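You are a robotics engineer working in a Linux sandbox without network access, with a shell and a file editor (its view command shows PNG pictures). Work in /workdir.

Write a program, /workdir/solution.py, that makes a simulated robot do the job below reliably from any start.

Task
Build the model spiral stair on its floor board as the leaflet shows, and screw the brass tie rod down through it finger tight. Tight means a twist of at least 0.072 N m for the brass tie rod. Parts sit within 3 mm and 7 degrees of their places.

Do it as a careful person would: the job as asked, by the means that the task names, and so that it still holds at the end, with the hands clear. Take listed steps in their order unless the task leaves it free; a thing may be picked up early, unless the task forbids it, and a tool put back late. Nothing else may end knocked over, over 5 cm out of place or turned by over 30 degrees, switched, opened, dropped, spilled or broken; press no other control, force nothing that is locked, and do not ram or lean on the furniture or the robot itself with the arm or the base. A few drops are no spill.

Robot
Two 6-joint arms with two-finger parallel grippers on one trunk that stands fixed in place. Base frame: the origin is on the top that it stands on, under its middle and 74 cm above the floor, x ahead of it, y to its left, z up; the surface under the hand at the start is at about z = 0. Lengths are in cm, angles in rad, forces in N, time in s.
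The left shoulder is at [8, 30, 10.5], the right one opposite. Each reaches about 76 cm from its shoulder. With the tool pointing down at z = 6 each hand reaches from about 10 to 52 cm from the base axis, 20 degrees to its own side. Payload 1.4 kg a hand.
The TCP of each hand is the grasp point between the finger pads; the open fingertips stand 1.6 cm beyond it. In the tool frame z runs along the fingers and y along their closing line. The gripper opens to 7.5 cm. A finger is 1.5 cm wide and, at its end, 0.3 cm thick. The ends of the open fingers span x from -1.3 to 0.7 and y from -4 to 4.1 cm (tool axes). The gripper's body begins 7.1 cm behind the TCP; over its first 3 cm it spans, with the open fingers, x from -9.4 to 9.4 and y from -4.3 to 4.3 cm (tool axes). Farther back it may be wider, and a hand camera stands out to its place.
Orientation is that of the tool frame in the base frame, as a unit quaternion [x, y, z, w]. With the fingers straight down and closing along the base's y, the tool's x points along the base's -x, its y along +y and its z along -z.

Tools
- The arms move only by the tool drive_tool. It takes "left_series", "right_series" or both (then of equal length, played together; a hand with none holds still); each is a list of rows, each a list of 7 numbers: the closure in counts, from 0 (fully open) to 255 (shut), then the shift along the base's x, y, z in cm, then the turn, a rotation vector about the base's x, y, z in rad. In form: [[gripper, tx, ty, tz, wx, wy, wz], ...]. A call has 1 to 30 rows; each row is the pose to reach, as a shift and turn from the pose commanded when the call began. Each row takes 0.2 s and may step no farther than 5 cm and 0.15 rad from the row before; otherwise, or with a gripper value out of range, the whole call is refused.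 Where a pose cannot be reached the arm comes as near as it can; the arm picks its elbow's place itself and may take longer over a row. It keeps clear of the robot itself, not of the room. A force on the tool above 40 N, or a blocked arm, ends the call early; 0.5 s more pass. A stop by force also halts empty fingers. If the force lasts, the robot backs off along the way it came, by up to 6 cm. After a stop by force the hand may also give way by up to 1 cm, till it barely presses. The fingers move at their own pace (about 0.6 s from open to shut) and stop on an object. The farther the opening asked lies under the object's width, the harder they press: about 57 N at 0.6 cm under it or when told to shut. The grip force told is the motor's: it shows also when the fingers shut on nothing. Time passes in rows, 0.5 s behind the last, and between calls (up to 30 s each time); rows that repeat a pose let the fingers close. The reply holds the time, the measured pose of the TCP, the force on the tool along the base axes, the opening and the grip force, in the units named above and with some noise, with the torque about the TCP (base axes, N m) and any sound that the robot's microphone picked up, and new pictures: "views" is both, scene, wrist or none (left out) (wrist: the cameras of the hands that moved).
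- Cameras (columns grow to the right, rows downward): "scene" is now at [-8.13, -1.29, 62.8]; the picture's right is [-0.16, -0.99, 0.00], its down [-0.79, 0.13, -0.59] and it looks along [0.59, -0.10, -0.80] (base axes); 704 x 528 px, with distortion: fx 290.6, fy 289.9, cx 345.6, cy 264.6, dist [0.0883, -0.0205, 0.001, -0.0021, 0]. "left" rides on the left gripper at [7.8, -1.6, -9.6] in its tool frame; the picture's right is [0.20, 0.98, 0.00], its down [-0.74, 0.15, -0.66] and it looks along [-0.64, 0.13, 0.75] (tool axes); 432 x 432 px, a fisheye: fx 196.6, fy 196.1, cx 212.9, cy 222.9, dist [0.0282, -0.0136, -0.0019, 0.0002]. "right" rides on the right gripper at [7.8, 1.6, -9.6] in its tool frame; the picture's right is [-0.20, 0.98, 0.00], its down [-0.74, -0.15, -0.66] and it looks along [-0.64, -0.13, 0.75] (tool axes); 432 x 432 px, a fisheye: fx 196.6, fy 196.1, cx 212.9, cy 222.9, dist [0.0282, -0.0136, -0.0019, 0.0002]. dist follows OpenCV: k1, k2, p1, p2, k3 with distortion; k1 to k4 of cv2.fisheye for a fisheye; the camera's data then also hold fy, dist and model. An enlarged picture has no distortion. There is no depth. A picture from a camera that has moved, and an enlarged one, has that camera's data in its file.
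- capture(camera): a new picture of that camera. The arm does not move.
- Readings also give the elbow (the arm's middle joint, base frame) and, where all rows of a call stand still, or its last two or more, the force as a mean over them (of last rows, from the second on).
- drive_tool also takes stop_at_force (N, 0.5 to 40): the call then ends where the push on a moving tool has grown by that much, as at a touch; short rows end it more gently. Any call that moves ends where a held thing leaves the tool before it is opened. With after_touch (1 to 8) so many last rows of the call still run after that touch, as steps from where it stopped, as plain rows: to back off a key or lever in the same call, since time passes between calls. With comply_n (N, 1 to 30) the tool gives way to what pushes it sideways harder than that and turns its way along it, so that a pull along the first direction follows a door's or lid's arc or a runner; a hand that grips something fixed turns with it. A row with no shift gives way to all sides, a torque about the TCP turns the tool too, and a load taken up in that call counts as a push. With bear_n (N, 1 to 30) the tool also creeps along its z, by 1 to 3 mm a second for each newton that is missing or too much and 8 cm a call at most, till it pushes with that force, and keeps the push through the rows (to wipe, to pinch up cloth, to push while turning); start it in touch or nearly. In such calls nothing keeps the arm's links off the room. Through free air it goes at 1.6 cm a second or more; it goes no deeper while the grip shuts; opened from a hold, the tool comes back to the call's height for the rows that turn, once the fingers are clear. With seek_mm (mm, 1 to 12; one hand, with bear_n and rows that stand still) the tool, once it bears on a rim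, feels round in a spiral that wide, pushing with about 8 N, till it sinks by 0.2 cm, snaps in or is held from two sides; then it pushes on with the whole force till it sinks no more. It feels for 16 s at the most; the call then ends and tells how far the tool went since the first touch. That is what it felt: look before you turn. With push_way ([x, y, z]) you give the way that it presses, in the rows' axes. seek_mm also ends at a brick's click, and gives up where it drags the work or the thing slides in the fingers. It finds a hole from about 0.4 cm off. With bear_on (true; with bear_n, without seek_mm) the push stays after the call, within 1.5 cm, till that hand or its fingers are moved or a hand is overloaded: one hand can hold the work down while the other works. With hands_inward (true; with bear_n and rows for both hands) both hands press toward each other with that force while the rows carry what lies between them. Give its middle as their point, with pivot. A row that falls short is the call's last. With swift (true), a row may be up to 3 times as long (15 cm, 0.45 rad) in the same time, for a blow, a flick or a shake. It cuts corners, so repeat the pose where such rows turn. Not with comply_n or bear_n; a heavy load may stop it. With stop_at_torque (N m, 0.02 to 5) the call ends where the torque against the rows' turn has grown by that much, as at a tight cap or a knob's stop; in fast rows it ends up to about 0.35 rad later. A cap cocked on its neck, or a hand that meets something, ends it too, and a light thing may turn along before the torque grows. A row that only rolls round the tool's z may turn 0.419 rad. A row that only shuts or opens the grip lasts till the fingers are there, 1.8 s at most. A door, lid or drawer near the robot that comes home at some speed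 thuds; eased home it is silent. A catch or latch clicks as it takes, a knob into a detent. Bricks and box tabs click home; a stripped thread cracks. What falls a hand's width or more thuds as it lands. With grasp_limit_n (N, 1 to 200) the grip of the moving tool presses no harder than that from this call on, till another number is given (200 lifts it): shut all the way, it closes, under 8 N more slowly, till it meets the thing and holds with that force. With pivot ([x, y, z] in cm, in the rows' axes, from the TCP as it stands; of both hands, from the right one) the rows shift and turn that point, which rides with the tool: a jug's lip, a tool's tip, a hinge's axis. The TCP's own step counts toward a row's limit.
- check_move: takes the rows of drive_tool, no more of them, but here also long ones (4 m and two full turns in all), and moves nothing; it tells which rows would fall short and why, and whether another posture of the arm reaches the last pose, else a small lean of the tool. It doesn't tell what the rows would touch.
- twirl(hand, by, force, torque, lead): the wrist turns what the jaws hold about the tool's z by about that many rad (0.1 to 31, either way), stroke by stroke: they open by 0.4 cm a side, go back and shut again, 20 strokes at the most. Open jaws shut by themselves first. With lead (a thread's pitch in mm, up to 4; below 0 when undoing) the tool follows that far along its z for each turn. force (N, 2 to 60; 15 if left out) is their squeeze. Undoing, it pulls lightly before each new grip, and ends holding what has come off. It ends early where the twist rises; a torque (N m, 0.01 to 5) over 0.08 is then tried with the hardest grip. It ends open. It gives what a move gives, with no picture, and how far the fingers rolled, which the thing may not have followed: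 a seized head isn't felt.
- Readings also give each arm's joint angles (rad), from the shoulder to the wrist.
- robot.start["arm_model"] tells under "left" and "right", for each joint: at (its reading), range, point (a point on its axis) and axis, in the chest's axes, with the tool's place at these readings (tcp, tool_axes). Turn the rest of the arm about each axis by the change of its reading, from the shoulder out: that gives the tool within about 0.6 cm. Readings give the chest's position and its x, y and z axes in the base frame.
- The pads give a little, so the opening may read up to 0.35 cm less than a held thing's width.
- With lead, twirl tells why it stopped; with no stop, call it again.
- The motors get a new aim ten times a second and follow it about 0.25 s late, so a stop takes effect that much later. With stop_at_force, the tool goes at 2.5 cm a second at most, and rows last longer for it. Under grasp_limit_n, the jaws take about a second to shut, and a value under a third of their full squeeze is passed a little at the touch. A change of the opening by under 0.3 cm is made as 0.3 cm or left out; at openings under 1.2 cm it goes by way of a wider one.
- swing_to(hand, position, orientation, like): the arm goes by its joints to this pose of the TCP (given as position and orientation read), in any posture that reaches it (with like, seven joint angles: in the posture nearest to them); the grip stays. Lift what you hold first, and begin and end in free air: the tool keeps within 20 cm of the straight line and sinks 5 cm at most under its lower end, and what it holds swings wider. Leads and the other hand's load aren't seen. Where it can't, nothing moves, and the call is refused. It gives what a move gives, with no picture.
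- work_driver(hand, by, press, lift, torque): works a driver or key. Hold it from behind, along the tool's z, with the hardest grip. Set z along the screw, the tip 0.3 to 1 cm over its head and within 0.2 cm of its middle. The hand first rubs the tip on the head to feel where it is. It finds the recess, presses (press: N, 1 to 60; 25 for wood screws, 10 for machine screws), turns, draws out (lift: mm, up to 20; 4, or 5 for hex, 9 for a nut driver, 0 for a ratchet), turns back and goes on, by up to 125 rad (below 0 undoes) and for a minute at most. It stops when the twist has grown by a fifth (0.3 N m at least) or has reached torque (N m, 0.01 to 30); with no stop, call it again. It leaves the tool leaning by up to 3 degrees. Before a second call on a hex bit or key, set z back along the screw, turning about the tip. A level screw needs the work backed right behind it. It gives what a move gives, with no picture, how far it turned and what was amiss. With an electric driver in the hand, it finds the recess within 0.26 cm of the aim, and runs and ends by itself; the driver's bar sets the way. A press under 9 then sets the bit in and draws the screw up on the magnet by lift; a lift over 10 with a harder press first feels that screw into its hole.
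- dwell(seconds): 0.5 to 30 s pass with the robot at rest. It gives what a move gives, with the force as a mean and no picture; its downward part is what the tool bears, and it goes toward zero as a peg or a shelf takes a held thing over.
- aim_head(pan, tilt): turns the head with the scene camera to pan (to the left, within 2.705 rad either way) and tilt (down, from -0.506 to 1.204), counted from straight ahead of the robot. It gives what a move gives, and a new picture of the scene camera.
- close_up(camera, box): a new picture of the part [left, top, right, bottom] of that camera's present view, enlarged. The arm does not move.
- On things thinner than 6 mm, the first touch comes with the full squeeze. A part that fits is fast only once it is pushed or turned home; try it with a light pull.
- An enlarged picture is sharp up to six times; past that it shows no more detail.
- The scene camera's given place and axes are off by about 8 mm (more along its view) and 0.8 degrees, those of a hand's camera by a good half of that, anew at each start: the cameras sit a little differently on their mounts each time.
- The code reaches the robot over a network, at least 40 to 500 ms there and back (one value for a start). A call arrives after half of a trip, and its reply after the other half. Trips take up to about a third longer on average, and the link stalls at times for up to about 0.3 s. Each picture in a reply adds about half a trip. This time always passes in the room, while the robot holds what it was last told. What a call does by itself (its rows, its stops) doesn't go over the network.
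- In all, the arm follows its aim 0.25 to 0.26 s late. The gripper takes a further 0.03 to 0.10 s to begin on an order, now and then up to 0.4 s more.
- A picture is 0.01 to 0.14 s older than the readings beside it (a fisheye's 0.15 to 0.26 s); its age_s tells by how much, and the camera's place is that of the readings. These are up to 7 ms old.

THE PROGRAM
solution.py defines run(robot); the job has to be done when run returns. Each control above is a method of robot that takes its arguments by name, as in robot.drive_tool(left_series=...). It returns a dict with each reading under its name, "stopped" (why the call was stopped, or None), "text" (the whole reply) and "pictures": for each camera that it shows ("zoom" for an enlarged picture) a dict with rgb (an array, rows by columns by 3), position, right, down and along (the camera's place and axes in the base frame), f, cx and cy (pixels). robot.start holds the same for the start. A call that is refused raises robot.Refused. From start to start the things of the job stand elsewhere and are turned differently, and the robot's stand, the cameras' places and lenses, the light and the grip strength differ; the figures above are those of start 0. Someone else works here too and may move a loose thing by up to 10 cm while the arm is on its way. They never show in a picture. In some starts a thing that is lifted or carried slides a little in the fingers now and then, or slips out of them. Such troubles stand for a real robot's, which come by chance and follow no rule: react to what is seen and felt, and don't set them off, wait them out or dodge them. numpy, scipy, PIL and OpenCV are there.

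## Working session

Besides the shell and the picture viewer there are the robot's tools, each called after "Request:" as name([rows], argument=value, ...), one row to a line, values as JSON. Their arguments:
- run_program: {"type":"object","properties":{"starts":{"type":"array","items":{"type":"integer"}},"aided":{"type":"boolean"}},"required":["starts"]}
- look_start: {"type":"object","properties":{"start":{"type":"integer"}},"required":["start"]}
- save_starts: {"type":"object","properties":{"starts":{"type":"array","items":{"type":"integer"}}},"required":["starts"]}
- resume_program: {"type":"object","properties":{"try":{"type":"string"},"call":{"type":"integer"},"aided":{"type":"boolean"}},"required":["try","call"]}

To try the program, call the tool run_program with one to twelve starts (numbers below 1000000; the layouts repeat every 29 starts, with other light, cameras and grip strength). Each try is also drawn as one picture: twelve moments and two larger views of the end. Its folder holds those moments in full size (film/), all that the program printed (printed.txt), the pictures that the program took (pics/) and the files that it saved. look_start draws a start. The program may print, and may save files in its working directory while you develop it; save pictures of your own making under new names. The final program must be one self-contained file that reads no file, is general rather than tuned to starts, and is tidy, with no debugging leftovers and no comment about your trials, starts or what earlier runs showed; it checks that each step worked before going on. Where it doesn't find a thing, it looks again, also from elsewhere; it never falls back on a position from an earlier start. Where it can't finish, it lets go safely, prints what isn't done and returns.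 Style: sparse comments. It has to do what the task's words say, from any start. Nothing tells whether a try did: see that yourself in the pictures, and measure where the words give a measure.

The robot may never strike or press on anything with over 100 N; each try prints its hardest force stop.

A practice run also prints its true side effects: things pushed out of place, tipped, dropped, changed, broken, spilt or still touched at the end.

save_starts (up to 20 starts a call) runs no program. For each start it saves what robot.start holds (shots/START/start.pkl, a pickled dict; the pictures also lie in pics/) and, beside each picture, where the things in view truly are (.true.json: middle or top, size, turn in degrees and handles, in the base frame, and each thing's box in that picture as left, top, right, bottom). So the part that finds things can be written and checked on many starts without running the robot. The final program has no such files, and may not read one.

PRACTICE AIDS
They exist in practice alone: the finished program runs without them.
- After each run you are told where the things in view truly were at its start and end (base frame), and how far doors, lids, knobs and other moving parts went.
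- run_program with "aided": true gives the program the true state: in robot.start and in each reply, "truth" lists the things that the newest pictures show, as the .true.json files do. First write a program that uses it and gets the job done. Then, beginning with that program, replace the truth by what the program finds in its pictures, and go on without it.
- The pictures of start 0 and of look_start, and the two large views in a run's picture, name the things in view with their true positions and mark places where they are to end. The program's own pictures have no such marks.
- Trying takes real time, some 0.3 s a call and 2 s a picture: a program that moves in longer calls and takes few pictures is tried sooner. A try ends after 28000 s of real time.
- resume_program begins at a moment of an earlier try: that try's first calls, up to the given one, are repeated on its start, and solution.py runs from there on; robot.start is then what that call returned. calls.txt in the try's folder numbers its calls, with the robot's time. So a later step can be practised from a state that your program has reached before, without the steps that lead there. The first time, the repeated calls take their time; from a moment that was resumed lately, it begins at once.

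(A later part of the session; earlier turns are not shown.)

```bash
cd /workdir && ls && wc -l src/*.py && cat build.sh && cat src/f_1world.py
```

```text
__pycache__
build.sh
dev
pics
runs
shots
solution.py
src
start0
   111 src/a_geom.py
   262 src/b_vis.py
   119 src/c_models.py
   171 src/c_search.py
   353 src/d_arm.py
   216 src/e_plan.py
   497 src/f_1world.py
   152 src/f_2moves.py
   332 src/f_3stack.py
   302 src/f_4rod.py
   181 src/f_5screw.py
   102 src/f_6job.py
    71 src/x_exp10.py
    68 src/x_exp11.py
    34 src/x_exp12.py
    26 src/x_exp13.py
    25 src/x_exp14.py
    30 src/x_exp15.py
    20 src/x_exp16.py
    20 src/x_exp17.py
    13 src/x_exp18.py
    12 src/x_exp19.py
    11 src/x_exp20.py
    12 src/x_exp21.py
    35 src/x_exp22.py
    40 src/x_exp23.py
    42 src/x_exp24.py
    49 src/x_exp25.py
    14 src/x_exp26.py
    80 src/x_exp4.py
    21 src/x_exp5.py
    15 src/x_exp6.py
    40 src/x_exp7.py
    25 src/x_exp8.py
    27 src/x_exp9.py
     5 src/x_full.py
    91 src/z_dbg.py
  3624 total
#!/bin/bash
# usage: build.sh [experiment file]
cd /workdir/src
cat a_geom.py b_vis.py c_models.py c_search.py d_arm.py $(ls e_*.py f_*.py 2>/dev/null) z_dbg.py $1 > ../solution.py
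python3 -m py_compile ../solution.py
# ---------------------------------------------------------------- what stands where

HUB_BOX = block([-1.3, 2.5], [-1.3, 1.3], [0, RISE + SPIGOT])


class Thing:
    def __init__(self, kind, T, quality=0.0):
        self.kind, self.T, self.quality = kind, T, quality
        self.failures = 0

    @property
    def body(self):
        return self.kind.solids, self.T

    @property
    def balls(self):
        return carried(self.T, self.kind.balls)

    @property
    def fallen(self):
        return self.T[2, 2] < 0.99 or self.kind is not ROD and self.T[2, 3] > 0.6

    def distance(self, other):
        return np.linalg.norm(self.T[:2, 3] - other.T[:2, 3])


class Hold:
    """A thing in a hand, with its pose L in the tool's frame and, if it is to be set down, the spot for that."""

    def __init__(self, arm, thing, L, spot=None):
        self.arm, self.thing, self.kind, self.L, self.spot = arm, thing, thing.kind, L, spot
        self.gap, self.failures = arm.gap, 0

    @property
    def lost(self):
        return self.arm.gap < 0.85 * self.gap - 0.2


def detect(kinds, view, hiding, low, high, most=7, guesses=()):
    """Things of these kinds that the view shows between two corners of the table, the surest first."""
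    found = []
    for glare, least in ((False, 0.6), (True, 0.8)):
        maps = evidence(view, hiding + [f.body for f in found if f.quality > 1.7], glare)
        for kind in kinds:
            for score, T in search(kind.pattern, view, maps, low, high, most=most) + [(0.55, T) for T in guesses if not glare]:
                if score > 0.4:
                    T, share, agree = fit(kind.solids, T, [view], hiding, 1.0 if kind.name == BOARD.name else 0.5,
                                          sigma=(1, 1, 0.5, 0.03, 0.03, 0.2))
                    DBG.say('   detect', glare, kind.name, score, show(T), share, agree, level=2)  #D
                    if share > least and agree > 30 and share + score > 1.25:
                        found.append(Thing(kind, T, share + score))
    found.sort(key=lambda f: -f.quality)
    return [f for i, f in enumerate(found) if all(f.distance(g) > 2.2 for g in found[:i])]


def recognise(kinds, view, hiding, place, guesses=()):
    """The part that lies anyhow near this place of an enlarged view, or None."""
    maps, best = evidence(view, hiding), (0, None)
    spots = dark_spots(view, maps, place[:2] - 3, place[:2] + 3, 2)
    guesses = list(guesses) + [pose(T[:3, :3], spot - T[:3, :3] @ HUB_MIDDLE) for T in guesses for spot in spots]
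    for kind in kinds:
        for i, T in enumerate(guesses + [T for spot in spots for T in search_fallen(kind, view, maps, spot)]):
            T = fit(kind.solids, T, [view], hiding, 0.7, sigma=[1] * 3 + [0.01 if i < len(guesses) else 0.3] * 3)[0]
            T, share, agree = fit(kind.solids, T, [view], hiding, 0.25)
            if share > 0.7 and agree > 50 and share * agree > best[0]:
                best = share * agree, Thing(kind, T, share + 0.5)
    DBG.say('recognise', place, len(spots), best[0], best[1] and (best[1].kind.name, best[1].quality, best[1].T[:3, 2], best[1].T[:3, 3]))  #D
    DBG.draw('fallen', [view], [best[1].body] if best[1] else [], hiding)  #D
    return best[1]


def kind_at(level):
    return TREAD if level < TREADS else LANDING


def fit_rod(L, views, others, reach, **options):
    """Fits the rod from several places along its own axis, where its long edges give no hold."""
    fits = []
    for slide in np.linspace(-reach, reach, 1 + 2 * int(reach / 0.25)) if reach >= 0.25 else [0]:
        T = fit(ROD.solids, L @ pose(None, slide * UP), views, others, min(reach, 0.6), **options)[0]
        fits.append(fit(ROD.solids, T, views, others, 0.15, **options))
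    return max(fits, key=lambda f: f[2])


def rod_tip(view, T):
    """Where the view shows the tip of a rod near T, from yellow brass that ends in something dark; None if nowhere."""
    cell, axis, sight = 0.03, T[:3, 2], unit(T[:3, 3] - view.eye)
    side = np.cross(axis, sight)
    X = T[:3, 3] + np.arange(-5, 5, cell)[:, None, None] * axis + np.arange(-1.6, 1.6, cell)[:, None] * unit(side)
    uv = view.project(X)
    (r, g, b), seen = np.moveaxis(view.sample(uv), 2, 0), view.inside(uv, 0)
    yellow = (g - b) / (np.abs(r - b) + 5) + (r - b) / (r + 1)
    brass, light = np.clip((yellow - 1.22) / 0.12, 0, 1) * np.clip((g - b - 15) / 15, 0, 1) * seen, np.where(seen, g, 255)

    def mean(image, low, high, width):
        window = np.zeros((2 * int(1 / cell) + 1, 2 * int(width / 2 / cell) + 1))
        window[int((1 + low) / cell):int((1 + high) / cell) + 1] = 1
        return cv2.filter2D(image.astype(float), -1, window / window.sum())

    dark = np.maximum(1 - mean(light, -0.17, -0.03, 0.08) / (mean(light, 0.08, 0.3, 0.24) + 1), 0)
    score = mean(brass, 0.08, 0.4, 0.32) * dark * (1 - mean(brass, -0.8, -0.25, 0.2))
    DBG.score = score.max()  #D
    if score.max() < 0.3:
        return None
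    return X.reshape(-1, 3)[score.argmax()] - (0.25 + 0.19 * (axis @ sight) / np.linalg.norm(side)) * axis


def pass_by(eye, place, point):
    """How far from a point the line of sight to a place goes."""
    return np.linalg.norm(np.cross(unit(place - eye), point - eye))


def swung(T, tip):
    """The rod's pose, turned about its knob so that it points at this place."""
    knob = apply(T, ROD_SHAFT * UP)
    R = onto(T[:3, 2], knob - tip) @ T[:3, :3]
    return pose(R, knob - ROD_SHAFT * R[:, 2])


def fit_knob(L, view, others):
    """The held rod, shifted to where the view shows its knob, and the share of the knob's edges that agree."""
    best = L, 0.0, 0
    for slide in (0, -0.4, 0.4, -0.8, 0.8, -1.2, 1.2):
        T = L @ pose(None, slide * UP)
        found = fit(ROD.solids[1:3], T, [view], others + [(ROD.solids[:1], T)], 0.35, sigma=[0.2] * 3 + [1e-4] * 3)
        best = max(best, found, key=lambda f: f[1] * f[2])
        if best[1] > 0.85:
            break
    return best[:2]


def track_rod(L, views, others):
    """The held rod by its knob in the second view and its tip in the third; also the share of agreeing edges, and the tip if seen."""
    L, knob = fit_knob(L, views[1], others)
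    eye, tip = views[2].eye, rod_tip(views[2], L)
    if tip is not None:
        ray, arm = unit(tip - eye), apply(L, ROD_SHAFT * UP) - eye
        L = swung(L, eye + ray * (ray @ arm + math.sqrt(max(ROD_SHAFT ** 2 - arm @ arm + (ray @ arm) ** 2, 0))))
    else:
        L = fit(ROD.solids, L, views, others, 0.4, sigma=[1] * 3 + [0.002] * 3)[0]
    L, share, _ = fit(ROD.solids, L, views, others, 0.1, sigma=[1] * 3 + [0.002] * 3)
    DBG.knob = knob  #D
    return L, share * (knob > 0.4), tip


def laid_flat(T, eye):
    """The rod's pose with both ends slid along their lines of sight to where they rest on the table."""
    ends = np.outer([0, ROD_SHAFT], UP)
    heights, rays = apply(ROD_LYING, ends)[:, 2:], apply(T, ends) - eye
    tip, knob = eye + rays * (heights - eye[2]) / rays[:, 2:]
    R = rz(math.atan2(knob[1] - tip[1], knob[0] - tip[0])) @ ROD_LYING[:3, :3]
    return pose(R, knob - R @ ends[1])


class World:
    """The board, the stack on it (in the board's frame), the loose parts and the rod."""
    CELLS = np.array([[x, y, 0.5] for x in range(4, 54, 2) for y in range(-84, 86, 2)])

    def __init__(self, link):
        self.link = link
        self.arms = [Arm(link, side) for side in ('left', 'right')]
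        self.board = self.rod = self.stand = self.leaflet = self.held = self.whole = None
        self.stack, self.parts = [], []
        self.tight = self.done = self.upset = self.rod_drawn = False
        self.back = 44.0
        self.unseen = np.ones(len(self.CELLS))
        self.scene_fix = np.eye(4)

    @property
    def area(self):
        """The corners of the table's part that is to be searched."""
        middle, half = (self.board.T[1, 3], 48) if self.board else (0, 56)
        return np.array([[0, middle - half], [54, middle + half]])

    def stacked(self, levels=None):
        """The parts on the board; with levels, as they will stand when there are so many."""
        poses = self.stack if levels is None else [seat(k) for k in range(levels)]
        return [Thing(kind_at(k), self.board.T @ T) for k, T in enumerate(poses)]

    def stair_model(self):
        return BOARD.solids + [s for k, T in enumerate(self.stack) for s in placed(kind_at(k).solids, T)]

    def stair(self, view):
        """The board with its stack as one thing to search this view for."""
        kind = copy.copy(BOARD)
        kind.solids = self.stair_model()
        if self.stack:
            kind.pattern = seen_pattern(kind.solids, apply(inv(self.board.T), view.eye))
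        return kind

    def fixed(self, levels=None):
        return [t for t in (self.board, self.rod, self.stand) if t] + (self.stacked(levels) if self.board else [])

    def things(self, skip=None):
        return [t for t in self.fixed() + self.parts if t is not skip]

    def missing(self, kind):
        return (TREADS if kind is TREAD else 1) - sum(t.kind is kind for t in self.things() + [self.held] if t)

    def load(self, arm):
        if self.held and self.held.arm is arm:
            return carried(self.held.L, self.held.kind.balls)
        return None

    def room(self, arm, things):
        """What this arm has to keep clear of, with the other one parked."""
        balls = [strung([0, 0, 3], [0, 0, 55], 3.3), np.c_[ring(3, 1.5, 10), np.full(10, 2)]]
        bases = np.array([a.chain.base for a in self.arms])
        for base in bases:
            balls.append(strung(base + UP, base + 10.8 * UP, 5.2))
            balls += [strung(base + [x, -8.3, z], base + [x, 8.3, z], r) for x, z, r in ((-2, 0, 1.9), (2, 0, 1.9), (0, 2.7, 2.9))]
        other = self.arms[arm is self.arms[0]]
        T, joints = other.chain.links(other.parked)
        line = np.vstack([joints, joints[3], apply(T, [[-4.4, 0, -7], [0, 0, -1]])])
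        balls += [strung(a, b, 6.0) for a, b in zip(line, line[1:])] + [strung(*apply(T, [[0, 0, -12], [8, 0, -10]]), 3)]
        self.back = max([self.back] + [max(t.balls[:, 0].max() + 0.8, t.T[0, 3] + 5) for t in self.things()])
        obstacles = np.vstack([t.balls for t in things + [self.leaflet] if t] + [np.zeros((0, 4))])
        return Room(obstacles, np.vstack(balls), 18.6 if self.missing(ROD) else 6.5, self.back, bases)

    def arm_bodies(self):
        bodies = []
        for arm in self.arms:
            T, joints = arm.links(arm.joints)
            line = np.vstack([arm.chain.base, joints])
            links = list(zip(line, line[1:])) + [(joints[3], apply(T, np.array([-4.4, 0, -9])))]
            bodies += [([Solid(tube(a, b, 4.2), HAND) for a, b in links], np.eye(4)), (arm.body()[0], T)]
        if self.held:
            bodies.append((self.held.kind.solids, self.held.arm.tool @ self.held.L))
        return bodies

    def scene(self, points=None):
        """A picture of the scene camera; with points, an enlarged one that takes them in."""
        box = None
        if points is not None:
            uv, size = self.whole.project(points), np.array([self.whole.w, self.whole.h])
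            half = size * np.clip((np.ptp(uv, axis=0) / size).max(), 1 / 6, 1) / 2
            middle = np.clip((uv.min(0) + uv.max(0)) / 2, half, size - half)
            box = np.r_[middle - half, middle + half]
        return self.link.picture('scene', box).moved(self.scene_fix)

    def pick_out(self, kind, hiding):
        """One large thing anywhere on the table, from the scene camera."""
        for score, guess in search(kind.pattern, self.whole, evidence(self.whole, hiding), *self.area, cell=0.4, most=3):
            close = self.scene(apply(guess, block([-11, 11], [-11, 11], [0, 14])))
            for found in detect([kind], close, hiding, guess[:2, 3] - 3, guess[:2, 3] + 3, 1):
                DBG.say(kind.name, show(found.T), found.quality)  #D
                DBG.draw('find', [close], [(kind.solids, found.T)])  #D
                return found.T
        return None

    def find_board(self):
        self.whole, hiding = self.scene(), self.arm_bodies()
        T = self.pick_out(self.stair(self.whole), hiding)
        if T is None and self.stack:
            T = self.pick_out(BOARD, hiding)
        if T is not None and self.stack:
            # The stack may be twisted on the board, so only the board's own edges count in the end.
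            view, stack = self.scene(apply(T, block([-11, 11], [-11, 11], [0, 7]))), self.stair_model()[len(BOARD.solids):]
            alone, share, _ = fit(BOARD.solids, T, [view], hiding + [(stack, T)], 1.0, sigma=(1, 1, 0.5, 0.03, 0.03, 0.2))
            DBG.say('board alone', show(alone), share)  #D
            T = alone if share > 0.6 else T
        if T is not None:
            self.board = Thing(BOARD, upright(T))
            level = self.board.T @ inv(T)
            self.scene_fix, self.whole = level @ self.scene_fix, self.whole.moved(level)
        return T is not None

    def board_in_place(self):
        view = self.scene(apply(self.board.T, block([-10, 10], [-10, 10], [0, 8])))
        T, share, agree = fit(self.stair_model(), self.board.T, [view], self.arm_bodies(), 0.5)
        DBG.say('board in place', between(self.board.T, T) * U, share, agree)  #D
        return share > 0.5 and agree > 60 and np.linalg.norm(between(self.board.T, T) * [1, 1, 0, 0, 0, 15]) < 0.8

    def find_stack(self):
        """Looks which part is the topmost: the one that was to come next, the last one or the one before."""
        hiding, known, threaded = self.arm_bodies(), self.stack, self.threaded
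        for level in range(min(len(known), TREADS), max(len(known) - 3, -1), -1):
            self.stack = known[:level]
            solids, place = kind_at(level).solids, self.board.T @ (known + [seat(level)])[level]
            view = self.scene(apply(place, block([-7, 7], [-7, 7], [-2, 6])))
            others = hiding + [(self.stair_model(), self.board.T)]
            T, share, agree = max((fit(solids, place @ pose(rz(twist)), [view], others, 0.4, sigma=(1, 1, 1e-3, 0.003, 0.003, 0.1))
                                   for twist in (0, -0.06, 0.06, -0.13, 0.13)), key=lambda f: f[1])
            miss = between(self.board.T @ seat(level), T)
            DBG.say('stack level', level, miss * U, share, agree)  #D
            DBG.draw('level', [view], [(solids, T)], others)  #D
            if share > 0.5 and agree > 60 and np.linalg.norm(miss[:3]) < 0.45 and np.abs(miss[3:]).max() < 0.12 + 0.015 * level:
                self.stack = [seat(k) @ pose(rz(miss[5] * (k + 1) / (level + 1))) for k in range(level + 1)]
                return True
            if level < len(known) and (share > 0.4 or threaded):
                self.stack = known
                return False
        self.stack = known if len(known) > 1 else []
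        return not self.stack

    def watch(self, guess, reach=0.5, box=HUB_BOX):
        """The scene camera's picture of the column's top and the landing's pose in it; None if it isn't seen."""
        view, hiding = self.scene(apply(guess, box)), self.arm_bodies()
        below = inv(self.stack[-1])
        model = LANDING.solids + [s for T in self.stack[-3:-1] for s in placed(TREAD.solids, below @ T)]
        T = fit(model, guess, [view], hiding, reach, sigma=(1, 1, 0.01, 0.05, 0.05, 0.05))[0]
        T, share, agree = fit(model, T, [view], hiding, 0.15, sigma=(1, 1, 0.01, 0.05, 0.05, 0.05))
        DBG.say('   watch', show(T), share, agree)  #D
        DBG.draw('watch', [view], [(model, T)], hiding)  #D
        return (view, T) if share > 0.6 and agree > 150 else None

    def rod_in_column(self, lowest, highest):
        """The height of the rod's tip, if it stands in the column between these."""
        seen = self.watch(self.board.T @ self.stack[-1], 0.8, block([-2, 2], [-2, 2], [-2, highest + 3]))
        if seen is None:
            return None
        view, B = seen[0], seen[1] @ inv(self.stack[-1])
        hiding = self.arm_bodies() + [(self.stair_model(), B)]
        T, share, agree = fit_rod(B @ pose(None, (lowest + highest) / 2 * UP), [view], hiding, (highest - lowest) / 2,
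                                  sigma=(0.05, 0.05, 1, 1e-3, 1e-3, 1e-3))
        DBG.say('rod in column', show(inv(B) @ T), share, agree)  #D
        DBG.draw('column', [view], [(ROD.solids, T)], hiding)  #D
        return (inv(B) @ T)[2, 3] if share > 0.5 and agree > 20 else None

    def find_rod(self):
        known, self.rod = self.threaded and self.rod.T[2, 3], None
        hiding = self.arm_bodies() + [(self.stair_model(), self.board.T)]
        if len(self.stack) > TREADS:
            height = self.rod_in_column(ROD_REST - 0.5, ROD_REST + 1) or known
            if height:
                self.rod = Thing(ROD, pose(None, self.board.T[:3, 3] + height * UP))
                return
        rack = self.pick_out(RACK, hiding)
        if self.rod_drawn:
            stand = self.stand.T if rack is None else upright(rack)
            if self.rod_stands(stand, hiding):
                rack = stand
            else:
                T = self.lying_rod(hiding + [(STAND.solids, stand)])
                if T is not None:
                    self.rod = Thing(ROD, T)
                    return
        if rack is not None:
            self.put_rack(rack)

    def rod_stands(self, stand, hiding):
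        """Whether the scene camera shows the rod in a stand at this pose."""
        view = self.scene(apply(stand, block([-3, 3], [-3, 3], [STAND_Z - 1, ROD_SHAFT + 4])))
        T, share, agree = fit_rod(raised(stand, ROD_FOOT), [view], hiding + [(STAND.solids, stand)], 0.75)
        DBG.say('   rod stands', between(stand, T) * U, share, agree)  #D
        DBG.draw('stands', [view], [(ROD.solids, T)], hiding)  #D
        return share > 0.6 and agree > 60

    def lying_rod(self, hiding):
        """The rod's pose if the scene camera shows it lying on the table."""
        for view, low, high in self.tiles():
            score, T = search(ROD.pattern, view, evidence(view, hiding), low, high, ROD_LYING, turns=180, most=1)[0]
            DBG.say('   lying rod', score, T[:3, 3], T[:3, 2])  #D
            if score > 0.55:
                close = self.scene(apply(T, block([-3, 3], [-3, 3], [-2, ROD_SHAFT + 4])))
                T, share, agree = fit_rod(T, [close], hiding, 0.75)
                DBG.say('   lying rod fit', T[:3, 3], T[:3, 2], share, agree)  #D
                DBG.draw('lying', [close], [(ROD.solids, T)], hiding)  #D
                if share > 0.6 and agree > 60:
                    return laid_flat(T, close.eye)
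        return None

    def put_rack(self, T):
        self.rod, self.stand = Thing(ROD, pose(None, [T[0, 3], T[1, 3], ROD_FOOT])), Thing(STAND, upright(T))

    @property
    def threaded(self):
        return self.rod is not None and self.rod.distance(self.board) < 2 and len(self.stack) > TREADS

    @property
    def twist(self):
        """How far the landing is turned from its place by the play of the hubs."""
        return heading(inv(seat(TREADS)) @ self.stack[TREADS])

    def find_leaflet(self):
        maps = evidence(self.whole, self.arm_bodies() + [self.board.body])
        score, T = search(LEAFLET.pattern, self.whole, maps, self.board.T[:2, 3] + [9, -36], (66, self.board.T[1, 3] + 36), cell=0.5, turns=180, most=1)[0]
        DBG.say('leaflet', score, show(T))  #D
        if score > 0.5 and abs(heading(T)) < 0.6:
            self.leaflet, self.back = Thing(LEAFLET, T), max(self.back, T[0, 3] - 0.5)

    def tiles(self):
        """Enlarged pictures of the scene camera that cover the table, each with the corners of its share."""
        xs, ys = np.linspace(*self.area[:, 0], 3), np.linspace(*self.area[:, 1], 4)
        return [(self.scene(block([x0 - 3, x1 + 3], [y0 - 3, y1 + 3], [0, 7])), (x0 - 1, y0 - 1), (x1 + 1, y1 + 1))
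                for (x0, x1), (y0, y1) in itertools.product(zip(xs, xs[1:]), zip(ys, ys[1:]))]

    def find_parts(self):
        hiding, tiles = self.arm_bodies() + [t.body for t in self.fixed()], self.tiles()
        kinds = [TREAD, LANDING] if len(self.stack) < TREADS else [LANDING]
        found = [f for view, low, high in tiles for f in detect(kinds, view, hiding, low, high)]
        for f in sorted(found, key=lambda f: -f.quality):
            if all(f.distance(p) > 2.2 for p in self.parts) and self.missing(f.kind) > 0:
                self.parts.append(Thing(f.kind, upright(f.T), f.quality))
        for tile in tiles:
            self.find_fallen(*tile, self.arm_bodies(), self.scene)

    def find_fallen(self, view, low, high, hiding, enlarge):
        """Once something has gone wrong, looks closely at all that may be a part lying anyhow, while any is missing."""
        if not self.upset or max(self.missing(TREAD), self.missing(LANDING)) <= 0:
            return
        for spot in dark_spots(view, evidence(view, hiding + [t.body for t in self.things()]), low, high, 6):
            kinds = [kind for kind in (TREAD, LANDING) if self.missing(kind) > 0]
            if kinds:
                close = enlarge(spot + block([-6, 6], [-6, 6], [-1, 4]))
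                part = recognise(kinds, close, hiding + [t.body for t in self.things()], spot)
                if part:
                    part.T = self.grounded(part, close.eye)
                    part.T = part.T if part.fallen else upright(part.T)
                    if all(part.distance(p) > 1.5 for p in self.parts):
                        self.parts.append(part)

    def grounded(self, part, eye):
        """A part's pose, slid along the line of sight to where it rests on the table or the board."""
        points = apply(part.T, part.kind.skin)
        slides = np.outer(np.arange(-8, 8, 0.05), unit(points.mean(0) - eye))
        points = apply(inv(self.board.T), points + slides[:, None])
        sunk = (points[..., 2] < 0.08 + FLOOR_Z * (np.abs(points[..., :2]).max(-1) < 8.2)).any(1)
        return pose(None, slides[np.argmax(np.r_[sunk[:-1], True])]) @ part.T

    def sight_fallen(self, arm, part):
        """Corrects a fallen part's pose by a hand camera, and the arm by the ground; tells whether the part is seen."""
        view = arm.closer(part.balls[:, :3], 1.5)
        hiding = [(arm.body()[0], arm.tool)] + [t.body for t in self.things(part)]
        found = recognise([part.kind], view, hiding, apply(part.T, HUB_MIDDLE), [part.T])
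        if found:
            rest = self.grounded(found, view.eye)
            DBG.say('sight fallen', between(part.T, found.T) * U, 'ground', between(found.T, rest)[:3])  #D
            part.T = rest if np.linalg.norm(between(found.T, rest)) < 1.5 else found.T
            part.T = part.T if part.fallen else upright(part.T)
            arm.anchor(inv(arm.tool) @ found.T, part.T)
        return found is not None

    def find_things(self):
        """Finds the rod and the loose parts anew, and weighs where those that aren't found may be."""
        before = np.array([t.T[:3, 3] for t in self.things()])
        self.find_rod()
        self.parts = []
        if len(self.stack) <= TREADS:
            self.find_parts()
        self.unseen = np.exp(-np.square(np.linalg.norm(self.CELLS - self.board.T[:3, 3], axis=1) / 32))
        self.unseen *= np.abs(apply(inv(self.board.T), self.CELLS)).max(1) > 9.5
        self.unseen *= 1 + 4 * (cdist(self.CELLS[:, :2], before[:, :2]).min(1) < 3)
        self.unseen *= 1 - 0.97 * self.shown(self.whole, self.arm_bodies() + [t.body for t in self.fixed()], self.CELLS)

    @staticmethod
    def shown(view, hiding, cells):
        """How well, from 0 to 1, the view would show a part at each of these places."""
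        points = (cells[:, None] + np.vstack([np.zeros(3), ring(2.5, 0, 5)])).reshape(-1, 3)
        rays = points - view.eye
        free = view.inside(view.project(points), 6) & (rays @ view.T[:3, 2] > 0)
        free[free] = cast(hiding, view.eye, unit(rays[free]))[0] > np.linalg.norm(rays[free], axis=1) - 0.3
        sharp = np.clip((40 - np.linalg.norm(cells - view.eye, axis=1)) / 12, 0, 1) if view.fisheye else 1
        return free.reshape(len(cells), -1).mean(1) ** 3 * sharp

    def glance(self, arm, centre, span=14, target=None):
        """Looks at the table with a hand camera; corrects the arm by the parts known, and the parts by the picture."""
        local = arm.look()
        for tool in arm.doubtful_tool():
            hiding = [(arm.body()[0], tool)] + [t.body for t in self.fixed()]
            found = detect([TREAD, LANDING], local.moved(tool), hiding, centre - span, centre + span)
            if found or target is None or target.fallen:
                break
        pairs = [(p, f, p.T[:2, 3] - f.T[:2, 3]) for f in found for p in self.parts
                 if f.kind is p.kind and not p.fallen and np.abs(between(f.T, p.T)[3:]).max() < 0.17 and f.distance(p) < 3.2]
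        if pairs:
            p, f, _ = max(pairs, key=lambda a: sum(np.linalg.norm(a[2] - b[2]) < 1.2 for b in pairs)
                          + 0.5 * (a[0] is target) - 0.01 * np.linalg.norm(a[1].T[:3, 3] - tool[:3, 3]))
            DBG.say('glance innovation', between(f.T, p.T) * U, len(found), len(pairs))  #D
            arm.anchor(inv(tool) @ f.T, p.T)
        view, seen = local.moved(arm.tool), []
        for f in found:
            T = arm.tool @ inv(tool) @ f.T
            T[:3, 3] = view.eye + (T[:3, 3] - view.eye) * view.eye[2] / (view.eye[2] - T[2, 3])
            f.T = upright(T)
            same = [p for p in self.parts if p not in seen and p.distance(f) < 2.5]
            if not same and self.missing(f.kind) <= 0:
                same = [p for p in self.parts if p not in seen and p.kind is f.kind and p.distance(f) < 14
                        and all(p.distance(g) > 2.5 for g in found)]
            if same:
                part = min(same, key=f.distance)
                sure = f.quality > 1.5 and (part.distance(f) > 3 or np.linalg.norm(f.T[:3, 3] - view.eye) < 24)
                if (sure or part is target and not part.fallen) and (part.kind is f.kind or f.quality > part.quality):
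                    if part.distance(f) > 0.8:  #D
                        DBG.say('part moved', show(part.T), show(f.T))  #D
                    part.kind, part.T = f.kind, f.T
                    seen.append(part)
            elif self.missing(f.kind) > 0 and f.quality > 1.4:
                DBG.say('new part', f.kind.name, show(f.T), f.quality)  #D
                self.parts.append(f)
                seen.append(f)
        DBG.draw('glance', [view], [p.body for p in seen], [(arm.body()[0], arm.tool)])  #D
        if target is None:
            self.find_fallen(view, centre - span, centre + span, [(arm.body()[0], arm.tool)], arm.closer)
        near = np.abs(self.CELLS[:, :2] - centre).max(1) < span
        self.unseen[near] *= 1 - 0.9 * self.shown(view, hiding, self.CELLS[near])
        return seen
```

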